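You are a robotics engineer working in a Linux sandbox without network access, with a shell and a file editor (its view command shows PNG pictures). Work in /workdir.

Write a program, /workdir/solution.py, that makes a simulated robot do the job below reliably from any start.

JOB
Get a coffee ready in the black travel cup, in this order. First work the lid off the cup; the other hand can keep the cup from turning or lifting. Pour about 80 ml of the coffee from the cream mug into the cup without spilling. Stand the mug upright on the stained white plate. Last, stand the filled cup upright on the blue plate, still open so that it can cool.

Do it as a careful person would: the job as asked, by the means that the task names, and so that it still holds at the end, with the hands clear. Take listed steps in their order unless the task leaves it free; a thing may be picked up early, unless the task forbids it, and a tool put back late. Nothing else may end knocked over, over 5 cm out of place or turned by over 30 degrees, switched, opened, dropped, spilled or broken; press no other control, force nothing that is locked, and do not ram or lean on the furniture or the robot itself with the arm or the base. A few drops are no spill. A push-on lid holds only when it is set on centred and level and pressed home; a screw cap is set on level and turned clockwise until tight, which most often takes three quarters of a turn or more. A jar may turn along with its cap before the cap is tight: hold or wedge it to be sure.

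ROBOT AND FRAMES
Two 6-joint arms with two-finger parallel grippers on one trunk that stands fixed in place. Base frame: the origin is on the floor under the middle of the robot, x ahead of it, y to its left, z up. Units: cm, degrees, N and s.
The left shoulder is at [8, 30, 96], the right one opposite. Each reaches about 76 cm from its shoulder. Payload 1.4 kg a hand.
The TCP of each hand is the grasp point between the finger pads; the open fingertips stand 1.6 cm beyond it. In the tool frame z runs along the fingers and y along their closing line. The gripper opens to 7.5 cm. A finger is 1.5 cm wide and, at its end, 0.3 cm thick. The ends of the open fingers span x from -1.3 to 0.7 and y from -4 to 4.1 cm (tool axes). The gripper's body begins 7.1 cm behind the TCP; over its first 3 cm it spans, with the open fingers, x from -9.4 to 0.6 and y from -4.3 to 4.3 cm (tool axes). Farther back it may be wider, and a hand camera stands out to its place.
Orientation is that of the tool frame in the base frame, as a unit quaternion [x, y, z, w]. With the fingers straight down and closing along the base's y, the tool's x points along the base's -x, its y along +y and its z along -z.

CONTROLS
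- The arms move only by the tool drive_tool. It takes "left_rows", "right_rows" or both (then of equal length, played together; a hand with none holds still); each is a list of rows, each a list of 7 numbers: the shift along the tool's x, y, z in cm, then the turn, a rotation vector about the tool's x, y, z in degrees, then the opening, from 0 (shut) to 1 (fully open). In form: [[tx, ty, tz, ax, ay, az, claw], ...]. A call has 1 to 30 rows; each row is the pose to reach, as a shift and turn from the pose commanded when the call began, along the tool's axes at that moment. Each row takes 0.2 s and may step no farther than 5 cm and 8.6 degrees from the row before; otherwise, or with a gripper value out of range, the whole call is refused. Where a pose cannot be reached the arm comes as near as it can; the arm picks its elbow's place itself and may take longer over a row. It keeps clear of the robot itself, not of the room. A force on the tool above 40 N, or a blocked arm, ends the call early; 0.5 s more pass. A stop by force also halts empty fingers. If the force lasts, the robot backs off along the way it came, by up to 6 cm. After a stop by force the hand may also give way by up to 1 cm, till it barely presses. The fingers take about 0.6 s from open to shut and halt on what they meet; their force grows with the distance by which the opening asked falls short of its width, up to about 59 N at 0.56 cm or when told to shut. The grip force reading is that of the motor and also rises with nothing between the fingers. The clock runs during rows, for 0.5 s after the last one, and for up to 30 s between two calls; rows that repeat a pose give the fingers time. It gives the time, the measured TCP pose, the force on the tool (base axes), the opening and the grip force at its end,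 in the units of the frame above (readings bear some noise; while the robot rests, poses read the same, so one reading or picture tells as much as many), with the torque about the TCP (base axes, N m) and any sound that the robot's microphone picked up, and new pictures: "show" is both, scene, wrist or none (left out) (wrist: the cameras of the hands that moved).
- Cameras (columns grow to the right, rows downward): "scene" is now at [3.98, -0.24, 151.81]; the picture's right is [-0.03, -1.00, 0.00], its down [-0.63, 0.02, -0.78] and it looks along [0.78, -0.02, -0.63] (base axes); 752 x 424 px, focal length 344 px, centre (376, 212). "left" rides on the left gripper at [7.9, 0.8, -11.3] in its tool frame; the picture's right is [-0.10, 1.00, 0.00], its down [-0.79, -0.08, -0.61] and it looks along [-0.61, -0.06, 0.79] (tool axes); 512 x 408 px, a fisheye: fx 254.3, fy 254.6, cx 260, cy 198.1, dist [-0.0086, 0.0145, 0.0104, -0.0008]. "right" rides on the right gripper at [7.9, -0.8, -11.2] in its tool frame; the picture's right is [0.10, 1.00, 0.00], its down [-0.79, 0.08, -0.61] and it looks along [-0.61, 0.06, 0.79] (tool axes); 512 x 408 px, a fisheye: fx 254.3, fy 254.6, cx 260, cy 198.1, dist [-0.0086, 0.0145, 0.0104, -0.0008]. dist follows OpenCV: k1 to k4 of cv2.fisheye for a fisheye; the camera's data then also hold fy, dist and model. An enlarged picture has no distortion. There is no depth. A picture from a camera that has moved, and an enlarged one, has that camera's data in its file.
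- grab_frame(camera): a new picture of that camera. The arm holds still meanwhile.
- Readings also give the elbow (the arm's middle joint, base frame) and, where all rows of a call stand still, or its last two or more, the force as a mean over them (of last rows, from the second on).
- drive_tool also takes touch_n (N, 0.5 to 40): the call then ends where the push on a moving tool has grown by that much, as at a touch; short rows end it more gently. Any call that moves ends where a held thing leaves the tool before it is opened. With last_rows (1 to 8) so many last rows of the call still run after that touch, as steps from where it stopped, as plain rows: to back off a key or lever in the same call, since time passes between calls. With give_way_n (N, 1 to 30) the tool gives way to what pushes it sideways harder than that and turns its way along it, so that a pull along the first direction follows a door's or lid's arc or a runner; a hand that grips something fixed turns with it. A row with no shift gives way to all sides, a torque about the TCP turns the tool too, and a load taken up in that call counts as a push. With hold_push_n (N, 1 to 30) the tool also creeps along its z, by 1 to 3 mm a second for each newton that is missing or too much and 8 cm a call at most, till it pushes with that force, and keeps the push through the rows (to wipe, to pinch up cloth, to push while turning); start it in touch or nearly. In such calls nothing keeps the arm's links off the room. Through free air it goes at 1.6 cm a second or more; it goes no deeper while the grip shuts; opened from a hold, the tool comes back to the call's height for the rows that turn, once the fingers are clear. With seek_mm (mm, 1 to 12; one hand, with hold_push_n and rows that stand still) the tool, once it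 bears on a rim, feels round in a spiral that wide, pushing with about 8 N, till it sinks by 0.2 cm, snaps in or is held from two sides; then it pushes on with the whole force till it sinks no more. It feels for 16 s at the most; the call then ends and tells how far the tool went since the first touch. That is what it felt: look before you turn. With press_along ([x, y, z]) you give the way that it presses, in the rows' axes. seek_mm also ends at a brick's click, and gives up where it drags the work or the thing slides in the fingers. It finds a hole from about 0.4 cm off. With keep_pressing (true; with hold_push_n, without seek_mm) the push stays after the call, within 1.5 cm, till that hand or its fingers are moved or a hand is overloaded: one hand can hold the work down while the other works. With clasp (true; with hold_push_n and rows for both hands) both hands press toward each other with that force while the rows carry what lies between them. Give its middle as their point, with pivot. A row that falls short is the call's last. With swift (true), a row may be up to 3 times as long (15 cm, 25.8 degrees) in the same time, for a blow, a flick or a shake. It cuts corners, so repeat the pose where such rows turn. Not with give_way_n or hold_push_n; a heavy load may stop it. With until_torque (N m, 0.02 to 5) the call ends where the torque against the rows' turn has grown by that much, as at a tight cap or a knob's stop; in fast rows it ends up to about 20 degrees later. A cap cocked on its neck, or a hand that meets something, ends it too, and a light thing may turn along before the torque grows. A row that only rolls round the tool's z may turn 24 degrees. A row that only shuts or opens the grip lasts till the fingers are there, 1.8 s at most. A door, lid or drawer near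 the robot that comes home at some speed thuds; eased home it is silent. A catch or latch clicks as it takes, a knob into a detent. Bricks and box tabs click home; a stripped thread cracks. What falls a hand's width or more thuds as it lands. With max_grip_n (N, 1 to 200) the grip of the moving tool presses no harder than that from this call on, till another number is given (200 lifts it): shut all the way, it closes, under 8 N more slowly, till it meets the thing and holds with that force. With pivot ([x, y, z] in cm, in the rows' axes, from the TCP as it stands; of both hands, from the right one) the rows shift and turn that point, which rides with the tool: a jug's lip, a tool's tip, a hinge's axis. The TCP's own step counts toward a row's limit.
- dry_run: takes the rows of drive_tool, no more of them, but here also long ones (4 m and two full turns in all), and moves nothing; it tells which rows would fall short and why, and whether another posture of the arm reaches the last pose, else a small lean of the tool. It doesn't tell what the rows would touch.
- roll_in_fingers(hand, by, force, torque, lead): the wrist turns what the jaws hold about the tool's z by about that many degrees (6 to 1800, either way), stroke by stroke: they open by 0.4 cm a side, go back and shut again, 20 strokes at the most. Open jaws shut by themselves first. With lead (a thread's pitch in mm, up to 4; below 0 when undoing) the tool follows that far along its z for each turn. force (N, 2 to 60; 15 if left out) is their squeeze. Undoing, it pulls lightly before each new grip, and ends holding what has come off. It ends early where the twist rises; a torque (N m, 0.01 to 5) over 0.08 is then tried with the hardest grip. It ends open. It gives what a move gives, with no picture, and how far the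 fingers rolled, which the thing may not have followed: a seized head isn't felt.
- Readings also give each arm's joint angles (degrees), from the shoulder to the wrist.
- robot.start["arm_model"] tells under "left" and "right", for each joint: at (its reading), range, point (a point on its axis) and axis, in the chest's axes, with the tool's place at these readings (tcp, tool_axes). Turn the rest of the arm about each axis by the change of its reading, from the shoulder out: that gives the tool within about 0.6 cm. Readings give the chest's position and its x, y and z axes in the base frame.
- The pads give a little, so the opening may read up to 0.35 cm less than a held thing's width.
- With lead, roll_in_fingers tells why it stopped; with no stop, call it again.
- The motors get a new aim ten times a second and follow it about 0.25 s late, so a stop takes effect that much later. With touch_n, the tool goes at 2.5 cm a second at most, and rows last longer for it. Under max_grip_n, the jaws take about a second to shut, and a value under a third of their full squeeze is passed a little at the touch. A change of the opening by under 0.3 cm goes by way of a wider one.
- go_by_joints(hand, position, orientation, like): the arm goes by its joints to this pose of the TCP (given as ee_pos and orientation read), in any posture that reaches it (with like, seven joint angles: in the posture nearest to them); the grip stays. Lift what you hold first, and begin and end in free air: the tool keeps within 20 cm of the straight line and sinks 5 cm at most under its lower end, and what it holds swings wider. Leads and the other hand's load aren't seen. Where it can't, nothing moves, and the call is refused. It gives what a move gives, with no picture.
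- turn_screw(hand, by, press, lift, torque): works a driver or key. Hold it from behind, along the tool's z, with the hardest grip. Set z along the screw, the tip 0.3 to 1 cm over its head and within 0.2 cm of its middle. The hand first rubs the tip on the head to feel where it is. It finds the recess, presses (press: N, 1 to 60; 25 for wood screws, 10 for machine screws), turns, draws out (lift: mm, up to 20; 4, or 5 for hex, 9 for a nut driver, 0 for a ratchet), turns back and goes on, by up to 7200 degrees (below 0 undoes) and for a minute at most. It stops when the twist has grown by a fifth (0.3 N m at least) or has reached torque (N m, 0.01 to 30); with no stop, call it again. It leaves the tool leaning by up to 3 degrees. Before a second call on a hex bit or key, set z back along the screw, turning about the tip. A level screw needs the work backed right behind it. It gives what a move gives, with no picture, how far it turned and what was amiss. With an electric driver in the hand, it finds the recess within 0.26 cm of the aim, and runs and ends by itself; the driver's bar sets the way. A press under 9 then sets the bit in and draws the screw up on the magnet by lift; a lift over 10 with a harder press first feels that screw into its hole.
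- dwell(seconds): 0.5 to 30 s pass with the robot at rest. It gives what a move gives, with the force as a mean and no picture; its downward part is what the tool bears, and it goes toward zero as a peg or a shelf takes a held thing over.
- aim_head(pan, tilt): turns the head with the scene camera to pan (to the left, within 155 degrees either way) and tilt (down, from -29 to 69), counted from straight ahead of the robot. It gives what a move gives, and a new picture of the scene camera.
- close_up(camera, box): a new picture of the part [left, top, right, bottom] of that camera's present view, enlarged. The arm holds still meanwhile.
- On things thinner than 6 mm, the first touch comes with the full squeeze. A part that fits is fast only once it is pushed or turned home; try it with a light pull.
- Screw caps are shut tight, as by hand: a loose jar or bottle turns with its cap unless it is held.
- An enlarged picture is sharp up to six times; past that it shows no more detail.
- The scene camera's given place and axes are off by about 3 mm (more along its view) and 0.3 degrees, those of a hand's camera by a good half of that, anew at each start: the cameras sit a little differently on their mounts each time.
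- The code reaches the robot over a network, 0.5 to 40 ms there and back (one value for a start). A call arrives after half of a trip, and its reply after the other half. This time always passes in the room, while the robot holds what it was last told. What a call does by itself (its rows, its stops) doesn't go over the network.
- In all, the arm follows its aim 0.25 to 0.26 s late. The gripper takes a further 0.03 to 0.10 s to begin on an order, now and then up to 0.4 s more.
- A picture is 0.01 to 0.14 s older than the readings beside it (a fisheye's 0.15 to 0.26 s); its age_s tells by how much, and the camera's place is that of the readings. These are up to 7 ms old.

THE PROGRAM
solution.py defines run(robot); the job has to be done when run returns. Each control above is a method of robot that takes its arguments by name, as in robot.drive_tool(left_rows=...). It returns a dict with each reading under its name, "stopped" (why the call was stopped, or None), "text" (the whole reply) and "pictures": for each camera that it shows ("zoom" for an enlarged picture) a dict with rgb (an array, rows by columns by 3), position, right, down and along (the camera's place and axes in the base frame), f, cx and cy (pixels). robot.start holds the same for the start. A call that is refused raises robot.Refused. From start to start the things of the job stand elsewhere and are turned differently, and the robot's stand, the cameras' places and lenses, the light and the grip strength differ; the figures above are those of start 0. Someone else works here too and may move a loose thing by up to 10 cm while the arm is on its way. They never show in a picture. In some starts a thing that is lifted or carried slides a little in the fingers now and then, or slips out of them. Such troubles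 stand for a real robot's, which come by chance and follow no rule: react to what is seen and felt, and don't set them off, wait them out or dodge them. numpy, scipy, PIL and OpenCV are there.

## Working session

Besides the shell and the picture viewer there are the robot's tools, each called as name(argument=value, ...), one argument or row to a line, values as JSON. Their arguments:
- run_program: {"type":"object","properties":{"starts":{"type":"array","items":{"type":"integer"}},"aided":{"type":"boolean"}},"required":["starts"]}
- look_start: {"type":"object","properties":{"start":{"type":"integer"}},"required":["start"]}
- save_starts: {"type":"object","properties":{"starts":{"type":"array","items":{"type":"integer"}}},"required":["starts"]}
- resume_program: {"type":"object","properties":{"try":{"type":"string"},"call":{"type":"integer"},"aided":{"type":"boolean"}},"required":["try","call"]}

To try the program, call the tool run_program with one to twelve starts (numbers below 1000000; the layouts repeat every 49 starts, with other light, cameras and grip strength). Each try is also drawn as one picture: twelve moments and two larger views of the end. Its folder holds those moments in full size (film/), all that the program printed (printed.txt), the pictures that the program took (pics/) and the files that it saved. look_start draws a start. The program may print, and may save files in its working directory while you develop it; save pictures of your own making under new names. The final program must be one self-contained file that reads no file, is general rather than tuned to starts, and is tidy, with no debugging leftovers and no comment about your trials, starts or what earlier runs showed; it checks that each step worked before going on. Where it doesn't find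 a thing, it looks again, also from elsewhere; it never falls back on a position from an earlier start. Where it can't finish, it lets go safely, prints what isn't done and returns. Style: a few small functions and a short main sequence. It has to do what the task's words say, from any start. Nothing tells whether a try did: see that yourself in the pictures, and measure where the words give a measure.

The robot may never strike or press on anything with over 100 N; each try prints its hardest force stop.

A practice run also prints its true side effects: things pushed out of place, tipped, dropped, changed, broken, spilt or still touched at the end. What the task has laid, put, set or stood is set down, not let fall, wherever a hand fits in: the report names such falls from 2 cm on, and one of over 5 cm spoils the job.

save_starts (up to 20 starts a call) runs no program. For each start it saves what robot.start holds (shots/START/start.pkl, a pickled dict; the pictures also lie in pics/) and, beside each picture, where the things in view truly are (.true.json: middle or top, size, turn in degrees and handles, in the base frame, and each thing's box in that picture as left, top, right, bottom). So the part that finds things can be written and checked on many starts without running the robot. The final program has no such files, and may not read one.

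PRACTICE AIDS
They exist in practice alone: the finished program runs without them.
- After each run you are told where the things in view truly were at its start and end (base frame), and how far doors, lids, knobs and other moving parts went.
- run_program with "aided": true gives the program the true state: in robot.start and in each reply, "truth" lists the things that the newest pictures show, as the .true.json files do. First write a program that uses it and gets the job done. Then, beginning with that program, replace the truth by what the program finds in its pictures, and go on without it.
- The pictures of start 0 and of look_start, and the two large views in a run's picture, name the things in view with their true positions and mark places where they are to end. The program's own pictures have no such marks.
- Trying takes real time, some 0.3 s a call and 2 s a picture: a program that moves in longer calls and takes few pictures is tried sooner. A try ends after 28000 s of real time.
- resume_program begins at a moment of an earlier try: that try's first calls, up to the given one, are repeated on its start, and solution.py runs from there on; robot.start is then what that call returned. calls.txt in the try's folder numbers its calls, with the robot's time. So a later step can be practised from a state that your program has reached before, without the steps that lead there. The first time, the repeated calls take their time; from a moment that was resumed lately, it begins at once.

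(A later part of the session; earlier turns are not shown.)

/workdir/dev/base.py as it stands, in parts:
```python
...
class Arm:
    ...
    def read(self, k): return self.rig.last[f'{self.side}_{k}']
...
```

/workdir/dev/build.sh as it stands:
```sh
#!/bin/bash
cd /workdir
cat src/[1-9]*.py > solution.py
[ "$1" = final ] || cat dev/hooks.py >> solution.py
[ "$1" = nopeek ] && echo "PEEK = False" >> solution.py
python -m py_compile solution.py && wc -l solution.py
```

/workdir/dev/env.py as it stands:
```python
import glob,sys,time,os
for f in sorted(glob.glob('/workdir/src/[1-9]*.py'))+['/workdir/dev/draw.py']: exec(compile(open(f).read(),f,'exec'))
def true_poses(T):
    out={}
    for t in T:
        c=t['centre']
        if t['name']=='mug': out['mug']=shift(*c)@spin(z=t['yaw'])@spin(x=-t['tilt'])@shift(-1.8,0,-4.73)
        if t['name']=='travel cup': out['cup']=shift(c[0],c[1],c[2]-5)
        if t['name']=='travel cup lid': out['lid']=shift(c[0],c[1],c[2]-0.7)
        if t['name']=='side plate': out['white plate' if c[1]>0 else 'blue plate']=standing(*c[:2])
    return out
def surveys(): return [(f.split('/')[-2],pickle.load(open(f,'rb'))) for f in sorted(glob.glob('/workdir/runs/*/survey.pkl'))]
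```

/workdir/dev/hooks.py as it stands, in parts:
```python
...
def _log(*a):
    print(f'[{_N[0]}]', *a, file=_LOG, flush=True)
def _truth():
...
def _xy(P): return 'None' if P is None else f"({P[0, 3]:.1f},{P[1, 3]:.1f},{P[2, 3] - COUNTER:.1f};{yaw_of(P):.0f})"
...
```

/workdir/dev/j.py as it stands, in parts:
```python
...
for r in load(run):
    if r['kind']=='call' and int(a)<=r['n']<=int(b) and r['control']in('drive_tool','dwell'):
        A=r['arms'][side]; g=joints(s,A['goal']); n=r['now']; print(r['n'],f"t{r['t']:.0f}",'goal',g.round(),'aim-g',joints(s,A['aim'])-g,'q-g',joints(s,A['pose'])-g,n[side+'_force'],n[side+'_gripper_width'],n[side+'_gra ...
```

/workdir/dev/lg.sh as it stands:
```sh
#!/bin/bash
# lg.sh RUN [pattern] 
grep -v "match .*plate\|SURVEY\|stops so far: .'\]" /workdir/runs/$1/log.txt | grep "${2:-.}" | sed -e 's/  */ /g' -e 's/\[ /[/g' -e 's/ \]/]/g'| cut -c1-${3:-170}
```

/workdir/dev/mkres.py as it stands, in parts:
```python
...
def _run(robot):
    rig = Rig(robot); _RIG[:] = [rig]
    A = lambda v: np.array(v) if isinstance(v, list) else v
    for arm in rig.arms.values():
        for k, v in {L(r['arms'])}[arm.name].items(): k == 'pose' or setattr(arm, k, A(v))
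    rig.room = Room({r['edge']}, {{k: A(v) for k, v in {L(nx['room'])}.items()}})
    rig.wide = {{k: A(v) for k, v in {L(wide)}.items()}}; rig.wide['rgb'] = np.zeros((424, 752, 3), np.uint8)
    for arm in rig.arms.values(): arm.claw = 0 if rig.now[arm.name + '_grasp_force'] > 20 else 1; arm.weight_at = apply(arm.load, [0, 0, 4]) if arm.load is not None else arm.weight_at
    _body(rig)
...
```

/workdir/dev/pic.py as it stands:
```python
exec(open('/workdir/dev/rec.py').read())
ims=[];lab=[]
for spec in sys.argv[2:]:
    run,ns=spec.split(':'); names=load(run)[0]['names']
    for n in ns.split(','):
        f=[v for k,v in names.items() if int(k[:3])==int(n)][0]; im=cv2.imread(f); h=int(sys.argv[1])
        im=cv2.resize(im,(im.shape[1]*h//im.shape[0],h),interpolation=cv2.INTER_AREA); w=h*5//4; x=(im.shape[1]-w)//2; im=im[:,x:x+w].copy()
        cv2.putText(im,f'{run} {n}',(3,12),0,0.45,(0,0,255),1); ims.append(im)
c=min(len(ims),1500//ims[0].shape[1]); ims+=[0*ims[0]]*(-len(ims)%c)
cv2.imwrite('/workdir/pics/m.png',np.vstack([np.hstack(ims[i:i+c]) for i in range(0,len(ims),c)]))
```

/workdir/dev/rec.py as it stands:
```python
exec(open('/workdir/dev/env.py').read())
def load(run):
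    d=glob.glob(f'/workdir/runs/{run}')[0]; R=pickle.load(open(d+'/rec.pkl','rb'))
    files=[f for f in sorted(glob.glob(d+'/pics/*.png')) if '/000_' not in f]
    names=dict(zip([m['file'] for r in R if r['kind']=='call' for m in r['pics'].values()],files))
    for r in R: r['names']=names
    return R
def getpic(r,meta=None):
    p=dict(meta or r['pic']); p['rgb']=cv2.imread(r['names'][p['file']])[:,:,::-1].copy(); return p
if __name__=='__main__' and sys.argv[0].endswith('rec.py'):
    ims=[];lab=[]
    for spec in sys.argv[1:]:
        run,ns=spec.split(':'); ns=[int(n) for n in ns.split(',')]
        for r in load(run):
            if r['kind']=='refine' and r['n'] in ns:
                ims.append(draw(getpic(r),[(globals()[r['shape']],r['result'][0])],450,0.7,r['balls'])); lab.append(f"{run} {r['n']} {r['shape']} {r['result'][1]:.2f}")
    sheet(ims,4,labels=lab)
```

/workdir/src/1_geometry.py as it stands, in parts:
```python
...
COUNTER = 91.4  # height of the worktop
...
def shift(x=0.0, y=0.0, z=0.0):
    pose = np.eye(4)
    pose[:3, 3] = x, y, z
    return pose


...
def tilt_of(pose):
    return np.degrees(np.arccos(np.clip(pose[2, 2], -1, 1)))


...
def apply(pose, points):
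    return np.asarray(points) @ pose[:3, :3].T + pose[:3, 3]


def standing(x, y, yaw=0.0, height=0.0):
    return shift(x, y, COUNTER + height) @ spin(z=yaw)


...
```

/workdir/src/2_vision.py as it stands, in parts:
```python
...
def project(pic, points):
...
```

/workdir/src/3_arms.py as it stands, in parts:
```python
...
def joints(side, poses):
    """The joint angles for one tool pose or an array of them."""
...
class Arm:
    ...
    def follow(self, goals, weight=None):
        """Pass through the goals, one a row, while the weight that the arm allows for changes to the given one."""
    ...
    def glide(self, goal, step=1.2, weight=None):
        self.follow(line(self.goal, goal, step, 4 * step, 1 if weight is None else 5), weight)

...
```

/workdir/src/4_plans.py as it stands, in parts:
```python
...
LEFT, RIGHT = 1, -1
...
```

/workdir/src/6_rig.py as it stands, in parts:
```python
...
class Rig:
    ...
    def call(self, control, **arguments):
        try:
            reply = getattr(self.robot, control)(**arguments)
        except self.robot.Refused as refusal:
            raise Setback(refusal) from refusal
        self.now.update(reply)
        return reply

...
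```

```bash
cd /workdir && python dev/pic.py 400 020_start0:248 020_start5:187 020_start7:164 020_start14:168 020_start10:268,265; python - <<'E'
exec(open('/workdir/dev/rec.py').read())
R=load('020_start10')
r=[r for r in R if r['kind']=='call' and r['n']==265][0]
p=getpic(r,r['pics']['scene'])
x,y=np.meshgrid(np.arange(60,25,-0.1),np.arange(12,-25,-0.1),indexing='ij')
uv=np.float32(project(p,np.dstack([x,y,0*x+COUNTER])))
im=cv2.remap(p['rgb'],uv[...,0],uv[...,1],cv2.INTER_LINEAR).astype(float)
m=(im[...,0]>1.45*im[...,2])&(x>32)&(x<44)
print(m.sum()*0.01,x[m].mean(),y[m].mean(),x[m].min(),x[m].max(), r['edge'])
E
```

```text
120.66 34.06734626222406 -6.7258992209513675 32.0999999999996 43.499999999999766 36.75
```

View /workdir/pics/m.png

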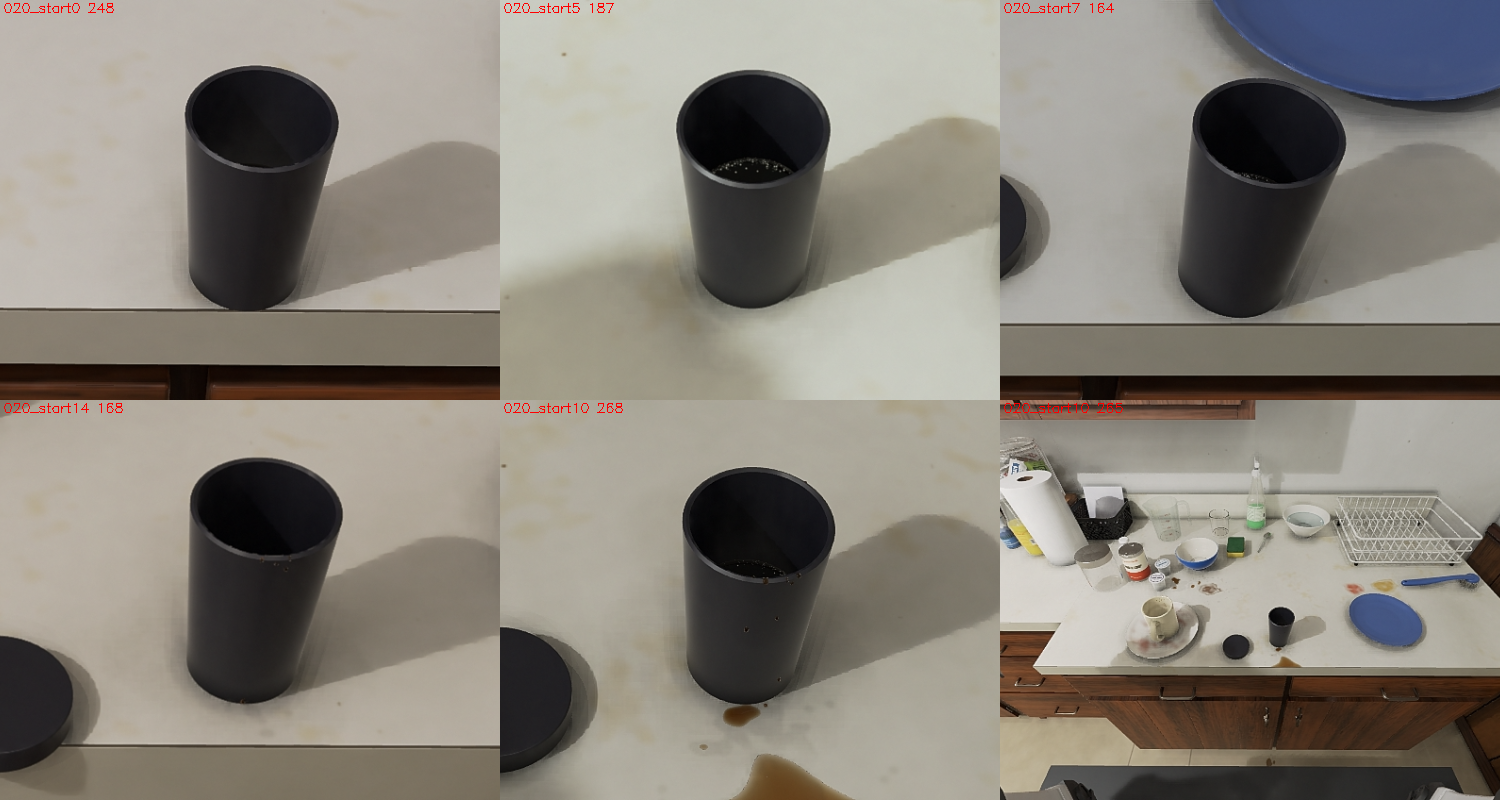

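```bash
cd /workdir
for s in 0 5 7 10 14 16; do echo == $s; dev/lg.sh 020_start$s "carried\|droop\|TAKE mug" 150 | grep -v lid; done
```

```text
== 0
[11] TAKE mug BY_RIM 1 h-71/d30 (56.3,4.8,0.0;59) > (59.0,11.0,0.0;140) q [-19. 30. 77. 27. -43. 33.]
[25] carried left mug w 0.76 goal (59.0,11.0,4.0;140) read (59.0,11.3,4.5;140) true [59.4 11.7 95.5] yaw 137.0 tilt 6 foot 3.4
[55] carried right cup w 6.93 goal (56.5,-9.0,4.0;-0) read (57.0,-8.9,4.3;0) true [56.2 -10.1 93.] yaw 0 tilt 3 foot 1.4
[189] TAKE mug BY_HANDLE 1 h-48/d38 (60.1,11.1,0.0;132) > None q [-8. 24. 93. 18. -30. 27.]
[205] droop 1.9 [0.99, 0.97, 0.43, 0.42, 0.44] true [60.5 11.1 94.4] yaw 135.0 tilt 1 foot 2.9
[207] carried left mug w 1.39 goal (60.6,2.1,4.3;147) read (60.7,2.0,5.4;147) true [60.6 2.1 96.6] yaw 149.0 tilt 1 foot 5.0
[232] droop 6.7 [0.9, 0.96, 0.93, 0.39, 0.33] true [60.9 1.5 95.9] yaw 147.0 tilt 7 foot 3.7
[234] carried left mug w 1.38 goal (63.9,34.7,5.8;140) read (63.9,34.6,6.4;140) true [63.9 34.6 97.] yaw 141.0 tilt 8 foot 4.7
[268] carried right cup w 6.21 goal (66.8,-34.8,4.7;-0) read (66.8,-34.7,5.4;-0) true [67.7 -35.9 98.6] yaw 0 tilt 4 foot 7.0
== 5
[9] TAKE mug BY_RIM 1 h3/d40 (57.4,12.8,0.0;-147) > (52.2,11.0,0.0;155) q [-19. 25. 80. 27. 17. -14.]
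[23] carried left mug w 0.66 goal (52.2,11.0,4.0;155) read (52.4,10.9,4.4;155) true [52.5 10.4 95.8] yaw 166.0 tilt 2 foot 4.1
[94] TAKE mug BY_HANDLE 1 h-16/d34 (52.3,9.7,0.0;164) > None q [-28. 1. 125. -2. 10. -7.]
[108] droop 31.3 [0.3, 0.35, 0.39, 0.33, 0.46] true [51.5 10.3 91.6] yaw 163.0 tilt 2 foot 0.0
[110] carried left mug w 1.36 goal (52.3,9.7,9.2;164) read (52.7,9.6,9.2;164) true [50.9 10.5 95.4] yaw 164.0 tilt 8 foot 3.2
[130] TAKE mug BY_HANDLE 1 h-18/d30 (53.3,9.1,0.0;162) > None q [-28. 1. 127. -7. 9. -5.]
[144] droop 0 [0.87, 0.74, 0.37, 0.48, 0.34] true [53.3 9.4 94.8] yaw 162.0 tilt 1 foot 3.3
[146] carried left mug w 1.39 goal (51.3,9.3,4.0;147) read (52.0,9.1,4.7;147) true [51.7 9.3 95.6] yaw 146.0 tilt 1 foot 4.1
[171] droop 1.5 [0.99, 0.96, 0.71, 0.33, 0.32] true [51.6 9.2 97.3] yaw 146.0 tilt 3 foot 5.5
[173] carried left mug w 1.39 goal (49.1,30.5,5.0;160) read (49.6,30.9,5.7;160) true [49.4 30.8 96.8] yaw 160.0 tilt 3 foot 5.0
[203] carried right cup w 6.32 goal (46.8,-39.7,4.7;0) read (46.4,-39.7,4.8;-0) true [46.3 -39.3 95.8] yaw 0 tilt 2 foot 4.2
== 7
[10] TAKE mug BY_HANDLE 1 h5/d27 (73.3,1.2,0.0;-175) > (64.5,8.0,0.0;-175) q [-33. 58. 40. 25. 34. -20.]
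[26] droop 12.1 [0.38, 0.55, 0.57, 0.69, 0.55] true [71. 1.4 91.5] yaw -174.0 tilt 1 foot 0.0
[28] carried left mug w 1.35 goal (64.5,8.0,6.0;-175) read (64.8,7.8,6.1;-174) true [61.7 7.3 93.4] yaw -176.0 tilt 11 foot 0.9
[106] TAKE mug BY_HANDLE 1 h-1/d38 (63.4,6.6,0.0;179) > None q [-30. 31. 84. 17. 23. -19.]
[121] droop 0.1 [0.96, 0.94, 0.47, 0.44, 0.3] true [63.4 6.4 94.7] yaw 178.0 tilt 1 foot 3.2
[123] carried left mug w 1.39 goal (57.0,-6.2,4.0;147) read (57.0,-6.0,4.1;147) true [57.1 -6. 95.3] yaw 147.0 tilt 1 foot 3.7
[148] droop 1.3 [0.99, 0.93, 0.62, 0.35, 0.34] true [57.5 -6.7 96.9] yaw 146.0 tilt 2 foot 5.2
[150] carried left mug w 1.39 goal (56.5,29.0,4.9;-180) read (56.9,28.7,4.7;180) true [56.8 29.1 96.1] yaw 179.0 tilt 3 foot 4.4
[180] carried right cup w 6.26 goal (70.2,-27.3,4.7;-0) read (70.6,-27.1,5.5;-0) true [70.5 -27.2 96.7] yaw 0 tilt 1 foot 5.3
== 10
[9] TAKE mug BY_RIM 1 h14/d30 (58.6,5.0,0.0;-96) > (54.5,8.0,0.0;-175) q [-31. 32. 74. 23. 38. -27.]
[25] carried left mug w 0.56 goal (54.5,8.0,4.0;-175) read (54.1,7.9,4.3;-175) true [55. 6.2 94.8] yaw -152.0 tilt 1 foot 3.3
[40] TAKE mug BY_RIM 1 h6/d40 (55.6,6.1,0.0;-154) > (56.5,8.0,0.0;170) q [-28. 28. 74. 33. 26. -24.]
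[68] TAKE mug BY_RIM 1 h19/d40 (56.3,10.2,0.0;-141) > (56.5,8.0,0.0;170) q [-26. 28. 74. 38. 33. -33.]
[83] carried left mug w 0.68 goal (56.5,8.0,4.0;170) read (56.5,7.5,4.8;170) true [56.9 7.5 95.8] yaw 179.0 tilt 1 foot 4.2
[208] TAKE mug BY_HANDLE 1 h-1/d43 (57.6,7.3,0.0;179) > None q [-33. 22. 94. 22. 23. -23.]
[222] droop 0.4 [1.0, 0.96, 0.79, 0.47, 0.42] true [57.8 7.2 94.7] yaw -180.0 tilt 0 foot 3.2
[224] carried left mug w 1.37 goal (52.7,2.0,4.1;142) read (53.1,1.3,4.3;142) true [53. 1.4 95.2] yaw 143.0 tilt 1 foot 3.7
[252] droop 1.2 [1.0, 1.0, 0.91, 0.41, 0.54] true [52.8 1.6 96.7] yaw 142.0 tilt 1 foot 5.1
[254] carried left mug w 1.37 goal (48.4,24.7,4.9;-180) read (48.9,24.2,5.2;179) true [48.7 24.3 96.5] yaw -180.0 tilt 1 foot 5.1
== 14
[25] carried right cup w 7.05 goal (57.3,-10.5,4.0;-0) read (57.2,-10.3,3.5;-0) true [57.3 -11.1 94.8] yaw 0 tilt 0 foot 3.4
[101] TAKE mug BY_HANDLE 1 h-21/d34 (75.4,7.8,0.0;159) > None q [-17. 51. 52. 21. -4. 2.]
[118] droop 0.1 [0.88, 0.69, 0.5, 0.55, 0.35] true [73.7 7.5 93.1] yaw 159.0 tilt 2 foot 1.5
[120] carried left mug w 1.4 goal (62.6,-0.3,4.0;152) read (64.8,-0.6,7.4;153) true [61.7 0.1 91.6] yaw 153.0 tilt 2 foot -0.1
[153] droop 0.5 [1.0, 0.99, 0.51, 0.42, 0.33] true [62.4 -1.4 95.4] yaw 151.0 tilt 5 foot 3.5
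[155] carried left mug w 1.4 goal (75.4,7.8,4.1;159) read (73.9,8.3,2.6;159) true [74.4 7.1 97.5] yaw 159.0 tilt 1 foot 5.9
[171] TAKE mug BY_HANDLE 1 h-23/d34 (75.5,7.4,0.0;157) > (62.1,31.4,0.7;160) q [-16. 52. 51. 21. -5. 3.]
[188] droop 0.3 [0.9, 0.73, 0.44, 0.45, 0.4] true [73.8 7.3 94.2] yaw 159.0 tilt 1 foot 2.7
[190] carried left mug w 1.38 goal (62.1,31.4,4.8;160) read (61.7,31.0,3.2;160) true [61.5 30.6 94.] yaw 161.0 tilt 3 foot 2.3
[193] carried left mug w 1.38 goal (75.5,7.4,4.1;157) read (74.4,7.8,3.3;157) true [74.9 6.8 97.9] yaw 158.0 tilt 1 foot 6.4
[209] TAKE mug BY_HANDLE 1 h-23/d34 (75.7,7.4,0.0;157) > (57.7,44.1,0.7;160) q [-16. 53. 49. 22. -5. 3.]
[223] droop 4.9 [0.93, 0.93, 0.71, 0.66, 0.46] true [73.7 7.2 92.3] yaw 158.0 tilt 2 foot 0.6
[225] carried left mug w 1.42 goal (57.7,44.1,5.5;160) read (57.5,44.2,5.2;160) true [57. 44.4 95.1] yaw 161.0 tilt 3 foot 3.3
[255] carried right cup w 6.23 goal (65.3,-36.3,4.7;-0) read (65.4,-36.2,5.5;-0) true [65.4 -37.2 96.9] yaw 0 tilt 2 foot 5.4
== 16
[21] carried right cup w 6.98 goal (41.8,-9.0,4.0;0) read (42.1,-8.9,3.7;0) true [42.2 -9. 95.] yaw 0 tilt 1 foot 3.5
[88] TAKE mug BY_HANDLE 1 h-6/d30 (48.4,3.0,0.0;174) > None q [-48. 5. 121. 3. 35. -24.]
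[105] droop 0 [1.0, 1.0, 0.47, 0.37, 0.38] true [48.6 2.7 94.9] yaw 178.0 tilt 0 foot 3.4
[107] carried left mug w 1.38 goal (49.8,-0.2,4.0;137) read (49.7,-0.3,4.5;137) true [48.9 0.1 95.] yaw 142.0 tilt 3 foot 3.2
[123] droop 4.3 [0.98, 1.0, 0.44, 0.42, 0.43] true [49.1 -0.4 94.8] yaw 140.0 tilt 6 foot 2.7
[125] carried left mug w 1.38 goal (48.4,3.0,4.7;174) read (47.9,3.5,3.1;174) true [48.1 3.4 94.4] yaw 178.0 tilt 3 foot 2.6
[142] TAKE mug BY_HANDLE 1 h-11/d27 (48.4,2.0,0.0;169) > None q [-48. 3. 125. -5. 32. -19.]
[159] droop 0 [0.91, 0.89, 0.63, 0.68, 0.37] true [48. 2.5 92.8] yaw 173.0 tilt 5 foot 0.8
[161] carried left mug w 1.38 goal (46.1,-0.6,4.0;137) read (45.8,-0.5,2.3;137) true [45.2 -0.3 92.8] yaw 140.0 tilt 8 foot 0.6
[173] droop 0.8 [1.0, 0.99, 0.46, 0.42, 0.34] true [45.7 -0.5 95.2] yaw 140.0 tilt 7 foot 3.0
[175] carried left mug w 1.38 goal (48.4,2.0,4.1;169) read (48.2,2.6,2.9;169) true [48.2 2.5 93.9] yaw 172.0 tilt 5 foot 2.0
```

```bash
cd /workdir && cat > dev/fr.py <<'E'
exec(open('/workdir/dev/rec.py').read())
np.set_printoptions(precision=2,suppress=True,linewidth=200)
for run in sys.argv[1:]:
    R=[r for r in load(run) if r['kind']=='call' and r['control']=='drive_tool']
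    stop=[int(l[1:l.index(']')]) for l in open(f'/workdir/runs/{run}/log.txt') if 'stopped in' in l or 'blocked' in l]+[1e9]
    for side,s in (('left',1),('right',-1)):
        for loaded in (0,1):
            D=np.array([joints(s,r['arms'][side]['pose'])-joints(s,r['arms'][side]['goal'])-r['arms'][side]['trim'] for r in R if r['n']<stop[0] and ((r['arms'][side]['weight']>3) if loaded else (r['now'][side+'_grasp_force']<5))])
            if len(D)>3: print(run,side,loaded,len(D),'lo',np.percentile(D,5,0),'hi',np.percentile(D,95,0))
E
python dev/fr.py 020_start0 020_start5 020_start7 020_start10 020_start14 020_start16
```

```text
020_start0 left 0 132 lo [-0.98 -1.17 -0.66 -1.5  -0.57 -1.8 ] hi [0.34 1.05 0.85 1.56 3.07 0.35]
020_start0 left 1 22 lo [-0.31 -1.04 -0.99 -1.36 -0.53 -0.57] hi [0.28 1.08 0.89 0.49 0.4  0.44]
020_start0 right 0 145 lo [-3.78 -2.96 -6.64 -2.91 -2.59 -5.3 ] hi [11.71 14.83  2.78  4.32 10.88  3.66]
020_start5 left 0 68 lo [-10.86  -0.81  -5.6  -10.68  -5.61  -1.37] hi [19.41  5.93  0.96 11.03  1.89  3.44]
020_start5 left 1 25 lo [-0.26 -0.87 -0.86 -2.14 -0.36 -0.49] hi [0.26 0.56 0.65 0.2  0.44 0.29]
020_start5 right 0 102 lo [-0.19 -1.07 -0.3  -0.39 -0.5  -0.23] hi [0.27 0.46 0.73 0.37 0.59 0.48]
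020_start7 left 0 68 lo [-9.96 -3.44 -0.17 -9.41 -0.81 -2.54] hi [9.87 1.27 6.38 7.68 3.72 0.45]
020_start7 left 1 22 lo [-0.45 -1.19 -1.31 -2.23 -0.5  -0.41] hi [0.36 1.07 0.57 0.36 0.78 0.35]
020_start7 right 0 91 lo [-0.29 -0.49 -0.95 -0.44 -0.54 -0.17] hi [0.4  0.98 0.42 0.84 0.37 0.28]
020_start10 left 0 24 lo [ -6.76 -14.83  -7.32  -1.13 -21.42  -0.43] hi [34.48  6.58 13.23 13.84  0.53 15.87]
020_start10 left 1 4 lo [-0.42 -1.27 -1.63 -2.91  0.08 -0.36] hi [-0.1  -0.28  1.16  1.    0.67 -0.14]
020_start10 right 0 33 lo [-0.18  0.01  0.04 -0.   -0.21  0.02] hi [ 0.05  0.23  0.48  0.45 -0.04  0.16]
020_start14 left 0 100 lo [-0.66 -1.45 -0.35 -1.12 -0.64 -0.74] hi [0.53 0.99 2.13 3.05 0.58 0.46]
020_start14 left 1 31 lo [-0.35 -1.46 -0.94 -1.68 -0.44 -0.38] hi [0.32 0.99 1.86 0.79 0.43 0.36]
020_start14 right 0 130 lo [-0.22 -0.95 -0.7  -0.64 -0.36 -0.35] hi [0.32 1.17 0.97 0.66 0.44 0.38]
020_start16 left 0 47 lo [-0.15 -0.74 -1.69 -0.79 -3.48 -0.2 ] hi [7.65 0.47 1.05 5.18 0.23 2.36]
020_start16 left 1 9 lo [-0.22 -0.91 -1.03 -1.26 -0.37 -0.66] hi [0.33 0.81 0.97 0.26 0.45 0.33]
020_start16 right 0 52 lo [-0.37 -0.84 -1.07 -0.62 -3.34 -0.64] hi [6.09 2.75 0.73 0.54 0.44 5.23]
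```

```bash
cd /workdir && python - <<'E'
exec(open('/workdir/dev/rec.py').read())
np.set_printoptions(precision=1,suppress=True,linewidth=200)
def show(run,a,b,side='left'):
  s=1 if side=='left' else -1
  for r in load(run):
    if r['kind']=='call' and a<=r['n']<=b:
        A=r['arms'][side]; t=[t for t in r['truth'] or [] if t['name']=='mug']
        print(r['n'],r['control'][:5],f"t{r['t']:.1f}",'goal',A['goal'][:3,3],'pose',A['pose'][:3,3],'aim',A['aim'][:3,3],'q-g',joints(s,A['pose'])-joints(s,A['goal']),r['now'][side+'_force'],[(x['centre'],x['tilt'],x['foot_top_z'][0]) for x in t], [m.get('age_s') for m in r['pics'].values()])
show('020_start14',114,124); print(); show('020_start14',150,157);print(); show('020_start14',185,194)
E
python dev/pic.py 380 020_start14:118,120,121,155,190,191,193,223
```

```text
114 drive t176.2 goal [68.3 10.4 94.8] pose [68.3 10.3 94.5] aim [68.3 10.2 94.8] q-g [-0.1 -0.   0.6 -0.6  0.  -0. ] [1.5, -1.2, -0.4] [([73.3, 7.8, 96.1], 0, 91.4)] []
115 drive t177.7 goal [68.3 10.4 94.8] pose [68.3 10.3 95.1] aim [68.3 10.2 94.8] q-g [-0.1 -0.4  0.4 -0.5  0.  -0.1] [-0.2, 1.3, 0.4] [([73.3, 7.8, 96.2], 0, 91.4)] []
116 drive t179.4 goal [68.3 10.4 98.8] pose [67.5 10.6 97.4] aim [ 69.1  10.1 103.2] q-g [ 0.   0.9  0.  -0.  -0.1 -0. ] [10.0, -2.6, -2.3] [([72.0, 8.1, 97.8], 2, 92.9)] []
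117 dwell t181.4 goal [68.3 10.4 98.8] pose [67.5 10.6 97.4] aim [ 69.1  10.1 103.2] q-g [ 0.   0.9  0.  -0.1 -0.1 -0. ] [6.8, -1.4, -2.6] [([72.0, 8.1, 97.8], 2, 92.9)] []
118 grab_ t181.4 goal [68.3 10.4 98.8] pose [67.5 10.6 97.4] aim [ 69.1  10.1 103.2] q-g [ 0.   0.9  0.  -0.1 -0.1 -0. ] [6.8, -1.4, -2.6] [([72.0, 8.1, 97.8], 2, 92.9)] [0.199]
119 drive t183.8 goal [55.9  3.1 98.8] pose [ 57.8   2.9 101.4] aim [ 57.8   2.1 103.7] q-g [ 0.6 -0.5 -0.9 -5.   0.2  0.3] [4.9, -2.3, -2.3] [([60.1, 0.9, 96.3], 2, 91.3)] []
120 grab_ t183.8 goal [55.9  3.1 98.8] pose [ 57.8   2.9 101.4] aim [ 57.8   2.1 103.7] q-g [ 0.6 -0.5 -0.9 -5.   0.2  0.3] [4.9, -2.3, -2.3] [([60.1, 0.9, 96.3], 2, 91.3)] [0.219]
121 close t183.8 goal [55.9  3.1 98.8] pose [ 57.8   2.9 101.4] aim [ 57.8   2.1 103.7] q-g [ 0.6 -0.5 -0.9 -5.   0.2  0.3] [4.9, -2.3, -2.3] [([60.1, 0.9, 96.3], 2, 91.3)] [0.049]
122 drive t187.1 goal [ 63.9   1.7 103.4] pose [ 63.6   1.6 104.1] aim [ 65.1   0.9 109.4] q-g [-0.2 -1.3  1.2 -0.8  0.2 -0.2] [-7.8, 4.6, -7.2] [([65.7, -4.5, 105.1], 34, 99.0)] []
123 drive t190.0 goal [ 64.2   0.4 104. ] pose [ 64.1   0.6 105. ] aim [ 65.2  -0.3 110.3] q-g [ 0.2 -0.7 -0.6  0.5 -0.  -0.3] [2.6, -0.4, -2.7] [([65.7, -5.5, 106.0], 40, 99.9)] []
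124 close t190.0 goal [ 64.2   0.4 104. ] pose [ 64.1   0.6 105. ] aim [ 65.2  -0.3 110.3] q-g [ 0.2 -0.7 -0.6  0.5 -0.  -0.3] [2.6, -0.4, -2.7] [([65.7, -5.5, 106.0], 40, 99.9)] [0.046]

150 drive t222.7 goal [ 62.9  -0.8 103.2] pose [ 62.6  -0.8 103.8] aim [ 63.7  -1.4 108.2] q-g [-0.2 -1.2  1.4 -1.1  0.4  0.2] [-7.9, 4.0, -5.4] [([63.4, -7.3, 105.0], 42, 98.8)] []
151 drive t225.9 goal [ 55.9   3.1 100.8] pose [56.1  3.1 99.6] aim [ 57.3   2.4 104.7] q-g [ 0.   1.   0.7 -0.9  0.1  0.4] [0.9, 0.4, -5.3] [([60.8, -0.5, 100.1], 5, 94.8)] []
152 dwell t227.9 goal [ 55.9   3.1 100.8] pose [56.1  3.1 99.6] aim [ 57.3   2.4 104.7] q-g [ 0.1  0.9  0.8 -1.  -0.   0.4] [2.4, -1.4, -4.9] [([60.8, -0.5, 100.1], 5, 94.9)] []
153 grab_ t227.9 goal [ 55.9   3.1 100.8] pose [56.1  3.1 99.6] aim [ 57.3   2.4 104.7] q-g [ 0.1  0.9  0.8 -1.  -0.   0.4] [2.4, -1.4, -4.9] [([60.8, -0.5, 100.1], 5, 94.9)] [0.202]
154 drive t230.3 goal [68.3 10.4 98.9] pose [66.9 10.8 97.7] aim [ 68.8  10.2 102.4] q-g [ 0.  -1.   2.8 -0.2  0.  -0.2] [-8.2, 2.0, -4.4] [([72.7, 7.7, 102.2], 1, 97.3)] []
155 grab_ t230.3 goal [68.3 10.4 98.9] pose [66.9 10.8 97.7] aim [ 68.8  10.2 102.4] q-g [ 0.  -1.   2.8 -0.2  0.  -0.2] [-8.2, 2.0, -4.4] [([72.7, 7.7, 102.2], 1, 97.3)] [0.228]
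156 drive t232.3 goal [68.3 10.4 94.8] pose [68.7 10.2 96.8] aim [69.9  9.8 99.2] q-g [-0.1 -1.6  0.4 -1.8  0.2 -0.2] [-2.5, 1.2, -2.1] [([73.0, 7.6, 96.3], 2, 91.3)] []
157 drive t233.8 goal [68.3 10.4 93.8] pose [68.4 10.2 95.4] aim [68.3 10.4 93.8] q-g [-0.1 -0.9 -0.9  0.3  0.2 -0.1] [1.8, -1.0, 2.6] [([73.4, 7.4, 96.3], 2, 91.3)] []

185 drive t269.4 goal [68.4 10.1 94.7] pose [68.4 10.  94.8] aim [68.4  9.9 95.2] q-g [-0.1 -0.4  0.4 -0.3  0.1 -0.1] [6.3, -1.2, 1.7] [([73.4, 7.5, 96.2], 0, 91.4)] []
186 drive t271.4 goal [68.4 10.1 98.7] pose [68.1 10.2 99. ] aim [ 69.2   9.8 102.4] q-g [ 0.  -0.4  0.3 -1.3  0.1  0. ] [12.8, -3.7, -1.3] [([72.4, 7.8, 99.6], 0, 94.8)] []
187 dwell t273.4 goal [68.4 10.1 98.7] pose [67.7 10.3 98. ] aim [ 69.2   9.8 102.4] q-g [ 0.  -0.8  2.4 -1.3  0.1  0.1] [-8.0, 2.7, -7.2] [([72.1, 7.9, 98.9], 1, 94.1)] []
188 grab_ t273.4 goal [68.4 10.1 98.7] pose [67.7 10.3 98. ] aim [ 69.2   9.8 102.4] q-g [ 0.  -0.8  2.4 -1.3  0.1  0.1] [-8.0, 2.7, -7.2] [([72.1, 7.9, 98.9], 1, 94.1)] [0.214]
189 drive t277.1 goal [55.  33.7 99.4] pose [54.7 33.4 98.1] aim [ 56.6  33.7 102.7] q-g [-0.3  0.9  1.  -0.1 -0.1 -0.4] [2.6, -0.1, -5.4] [([59.8, 31.2, 98.7], 3, 93.7)] []
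190 grab_ t277.1 goal [55.  33.7 99.4] pose [54.7 33.4 98.1] aim [ 56.6  33.7 102.7] q-g [-0.3  0.9  1.  -0.1 -0.1 -0.4] [2.6, -0.1, -5.4] [([59.8, 31.2, 98.7], 3, 93.7)] [0.215]
191 close t277.1 goal [55.  33.7 99.4] pose [54.7 33.4 98.1] aim [ 56.6  33.7 102.7] q-g [-0.3  0.9  1.  -0.1 -0.1 -0.4] [2.6, -0.1, -5.4] [([59.8, 31.2, 98.7], 3, 93.7)] [0.034]
192 drive t280.7 goal [68.4 10.1 98.7] pose [67.5 10.5 98.1] aim [ 69.2   9.8 102.5] q-g [ 0.2 -0.6  1.4  0.2 -0.4  0.3] [-2.3, 0.6, -3.4] [([73.2, 7.5, 102.6], 1, 97.8)] []
193 grab_ t280.7 goal [68.4 10.1 98.7] pose [67.5 10.5 98.1] aim [ 69.2   9.8 102.5] q-g [ 0.2 -0.6  1.4  0.2 -0.4  0.3] [-2.3, 0.6, -3.4] [([73.2, 7.5, 102.6], 1, 97.8)] [0.228]
194 drive t282.6 goal [68.4 10.1 94.7] pose [68.4 10.1 96.6] aim [70.1  9.5 99.3] q-g [ 0.1 -2.1  0.7 -0.4 -0.3  0.1] [-7.3, 2.8, -3.2] [([72.8, 7.7, 96.6], 4, 91.5)] []
```

View /workdir/pics/m.png

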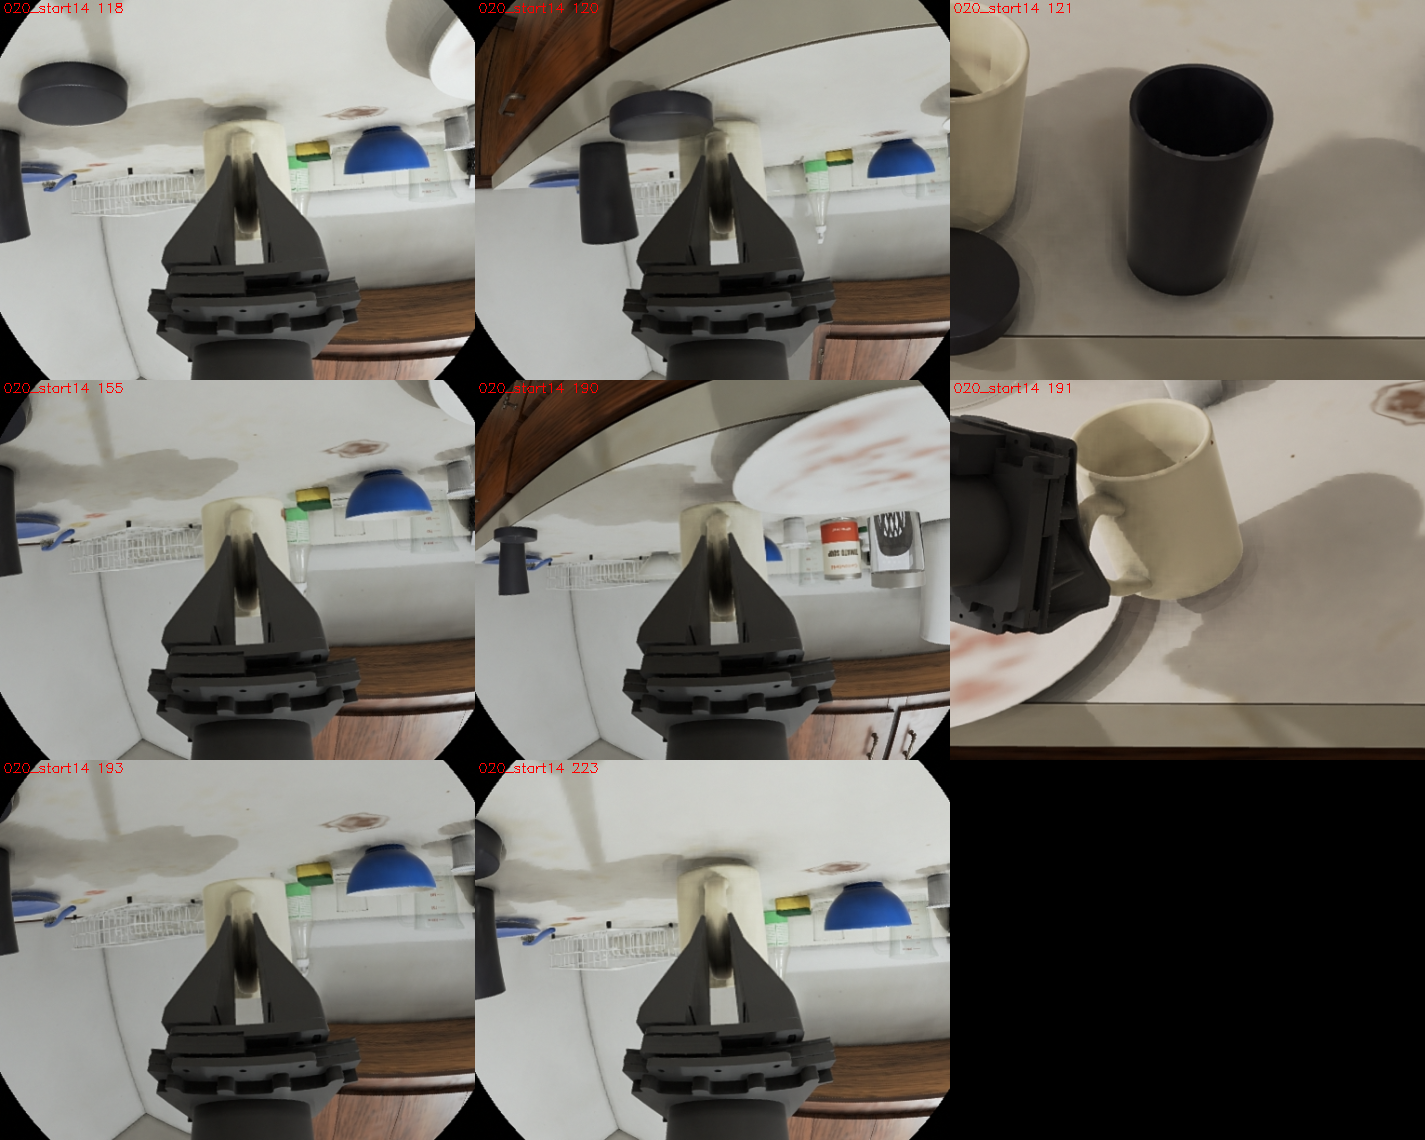

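```bash
cd /workdir && python - <<'E'
exec(open('/workdir/dev/rec.py').read())
np.set_printoptions(precision=1,suppress=True,linewidth=200)
R={r['n']:r for r in load('020_start14') if r['kind']=='call'}
for n in (115,116,119,120,121,122,151,154,156,186,187,189,192):
    r=R[n]; q=np.array(r['now']['left_joint angles']); A=r['arms']['left']
    print(n,q,'ik',joints(1,A['pose']),'aim',joints(1,A['aim']),r['now']['left_elbow'],r['now']['left_moment'])
for n in (118,120,153,155,188,190,193):
    r=R[n]; m=r['pics']['left']; A=r['arms']['left']; print(n,'cam in tool',apply(inv(A['pose']),m['position']))
r=R[121]; p=getpic(r,r['pics']['zoom'])
for h in (0,4,7.4):
    print(h,project(p,apply(standing(61.7,0.1,0,h),[[0,-3.9,9.5],[0,-3.5,0]])),p['rgb'].shape)
print([t for t in r['truth'] if t['name']=='mug'])
E
```

```text
115 [17.1 59.1  0.  35.3 34.8 87.5 -3. ] ik [-17.1  59.2  35.1  34.8  -2.6   3. ] aim [-17.2  59.8  34.4  35.3  -2.3   2.9] [29.72, 22.73, 109.77] [0.01, 0.09, 0.03]
116 [17.  59.7  0.  28.  42.7 87.3 -3.1] ik [-17.   60.4  26.6  43.5  -2.7   3.1] aim [-17.   56.9  26.6  37.   -2.8   3.1] [29.4, 22.87, 109.37] [0.15, 0.36, -0.02]
119 [28.  30.8  0.  74.  18.3 91.2 -0.5] ik [-28.   31.   73.6  18.5   1.1   0.5] aim [-28.6  29.5  73.   17.5   1.    0.2] [19.84, 22.4, 118.88] [-0.02, -0.06, 0.04]
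120 [28.  30.8  0.  74.  18.3 91.2 -0.5] ik [-28.   31.   73.6  18.5   1.1   0.5] aim [-28.6  29.5  73.   17.5   1.    0.2] [19.84, 22.4, 118.88] [-0.02, -0.06, 0.04]
121 [28.  30.8  0.  74.  18.3 91.2 -0.5] ik [-28.   31.   73.6  18.5   1.1   0.5] aim [-28.6  29.5  73.   17.5   1.    0.2] [19.84, 22.4, 118.88] [-0.02, -0.06, 0.04]
122 [ 27.   44.5   0.   48.3  29.   82.5 -44.5] ik [-27.1  44.6  48.   29.2  -7.5  44.5] aim [-26.8  43.8  45.2  23.4  -8.1  44.8] [24.2, 20.59, 114.9] [0.26, 0.19, 0.05]
151 [28.5 32.4  0.  70.9 27.1 90.9 -0.6] ik [-28.6  32.5  70.7  27.2   1.    0.6] aim [-28.6  29.9  68.8  23.2   0.9   0.2] [20.23, 22.37, 118.48] [0.13, 0.16, -0.07]
154 [17.  58.1  0.  29.9 43.3 87.4 -2.9] ik [-17.   58.3  29.4  43.5  -2.6   2.9] aim [-17.   57.2  26.6  38.3  -2.7   3.1] [29.41, 22.85, 110.13] [0.15, 0.34, -0.02]
156 [17.1 57.5  0.  36.1 33.  87.6 -2.9] ik [-17.1  58.   35.2  33.5  -2.4   2.9] aim [-17.   57.7  33.5  30.4  -2.7   3.1] [29.14, 22.89, 110.49] [0.03, 0.22, -0.04]
186 [16.8 58.9  0.  27.9 40.4 85.9 -3.8] ik [-16.9  59.4  26.9  40.9  -4.    3.8] aim [-16.9  57.6  26.6  36.8  -4.4   3.8] [29.33, 22.77, 109.77] [0.11, 0.32, 0.02]
187 [16.9 58.4  0.  30.  40.3 85.9 -3.8] ik [-16.9  59.   29.   40.9  -4.1   3.8] aim [-16.9  57.6  26.6  36.8  -4.4   3.8] [29.36, 22.83, 109.71] [0.07, 0.18, -0.02]
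189 [-10.1  17.3   0.   95.3  21.8  66.7 -19.9] ik [ 10.   17.4  95.2  21.7 -23.2  19.8] aim [ 10.3  15.1  93.   17.4 -24.4  20.2] [15.61, 31.94, 121.29] [0.04, 0.37, 0.09]
192 [16.7 58.4  0.  29.5 41.6 85.3 -4.1] ik [-16.7  59.1  28.   42.5  -4.6   4.1] aim [-16.9  57.6  26.6  36.8  -4.4   3.8] [29.34, 23.21, 109.96] [0.09, 0.37, -0.08]
118 cam in tool [  7.9   0.8 -11.3]
120 cam in tool [  8.    0.7 -11.3]
153 cam in tool [  7.9   0.8 -11.3]
155 cam in tool [  7.9   0.7 -11.3]
188 cam in tool [  7.9   0.7 -11.3]
190 cam in tool [  8.    0.8 -11.3]
193 cam in tool [  8.    0.7 -11.2]
0 [[207.3  71.3]
 [191.5 225.6]] (424, 752, 3)
4 [[210.7  -2.2]
 [194.1 163.8]] (424, 752, 3)
7.4 [[213.9 -69.4]
 [196.4 107.8]] (424, 752, 3)
[{'name': 'mug', 'centre': [60.1, 0.9, 96.3], 'size': [11.6, 7.8, 9.5], 'yaw': 153.0, 'tilt': 2, 'foot_top_z': [91.3, 101.3], 'handles': [[55.4, 3.3, 97.3]]}]
```

```bash
cd /workdir
cat > dev/x2.py <<'E'
def _body(rig):
    arm = rig.arms[LEFT]; arm.claw = 0
    def say(tag):
        t = _truth()['mug']; P = arm.pose @ inv(arm.grasp)
        _log(tag, 't', rig.now['t'], 'q', joints(1, arm.pose).round(1), 'read', _xy(P), round(tilt_of(P), 1), 'true', (t[0] - [0, 0, COUNTER]).round(1), t[2], 'hid', (t[0] + [0, 0, 4.73] - apply(P, [0, 0, 4.73])).round(1))
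    def wait(n):
        for k in range(n): rig.call('dwell', seconds=0.5); say('dwell')
    def still(n):
        for k in range(n): arm.follow([arm.goal] * 2); say('still')
    def tiny(n):
        for k in range(n): arm.glide(shift(z=0.3) @ arm.goal); say('tiny')
    say('start'); wait(3); still(2); tiny(3)
    near, far, mid = standing(62.6, -0.3, 152, 6), standing(75.4, 7.8, 159, 4), standing(68, 8, 159, 6)
    arm.glide(far @ arm.grasp, 2); say('far'); wait(3); still(2); tiny(2)
    arm.glide(near @ arm.grasp, 0.6); say('near slowly'); wait(2); still(1); tiny(1)
    arm.glide(mid @ arm.grasp, 2); say('mid'); wait(2); still(1); tiny(1)
    arm.glide(standing(55, 18, 159, 8) @ arm.grasp, 2); say('close'); wait(2); still(1); tiny(2)
E
python dev/mkres.py 020_start14 120 dev/x2.py nopeek
```

```text
1233 solution.py
```

resume_program(
  try="020_start14",
  call=120,
  aided=true,
)

```text
start 14: the program ran to its end; ended at 221 s after 33 calls; force stops 0; side effects: used mug is still touched; picture: runs/024_start14/film.png
truly, at the start (base frame, cm): travel cup middle [60.1, -8.9, 96.4], turned 143.0 degrees; mug middle [73.3, 7.8, 96.1], turned 159.0 degrees; side plate middle [62.0, 30.9, 92.4], turned -65.0 degrees; side plate middle [65.2, -37.1, 92.4], turned 68.0 degrees; travel cup lid middle [60.1, -8.9, 101.0], turned 143.0 degrees; utensil drawer middle [72.6, 26.5, 75.9], slid to 0.0 (shut 0.0, open 38.0); coffee drawer middle [72.6, -38.5, 75.9], slid to 0.0 (shut 0.0, open 38.0); coffee pod middle [81.5, 35.5, 93.6], turned -90.0 degrees
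truly, at the end (base frame, cm): travel cup middle [57.1, -11.7, 96.4], turned 147.0 degrees; mug middle [53.1, 17.7, 103.8], turned 160.0 degrees; side plate middle [62.0, 30.9, 92.4], turned -65.0 degrees; side plate middle [65.2, -37.1, 92.4], turned 68.0 degrees; travel cup lid middle [53.8, 0.0, 92.1], turned 169.0 degrees; utensil drawer middle [72.6, 26.5, 75.9], slid to 0.0 (shut 0.0, open 38.0); coffee pod middle [81.5, 35.5, 93.6], turned -90.0 degrees
truly, parts that move: utensil drawer slides from 0 (shut) to 380 (open) mm: 0 at the start, 0 to 0 on the way, 0 at the end; coffee drawer slides from 0 (shut) to 380 (open) mm: 0 at the start, 0 to 0 on the way, 0 at the end
```

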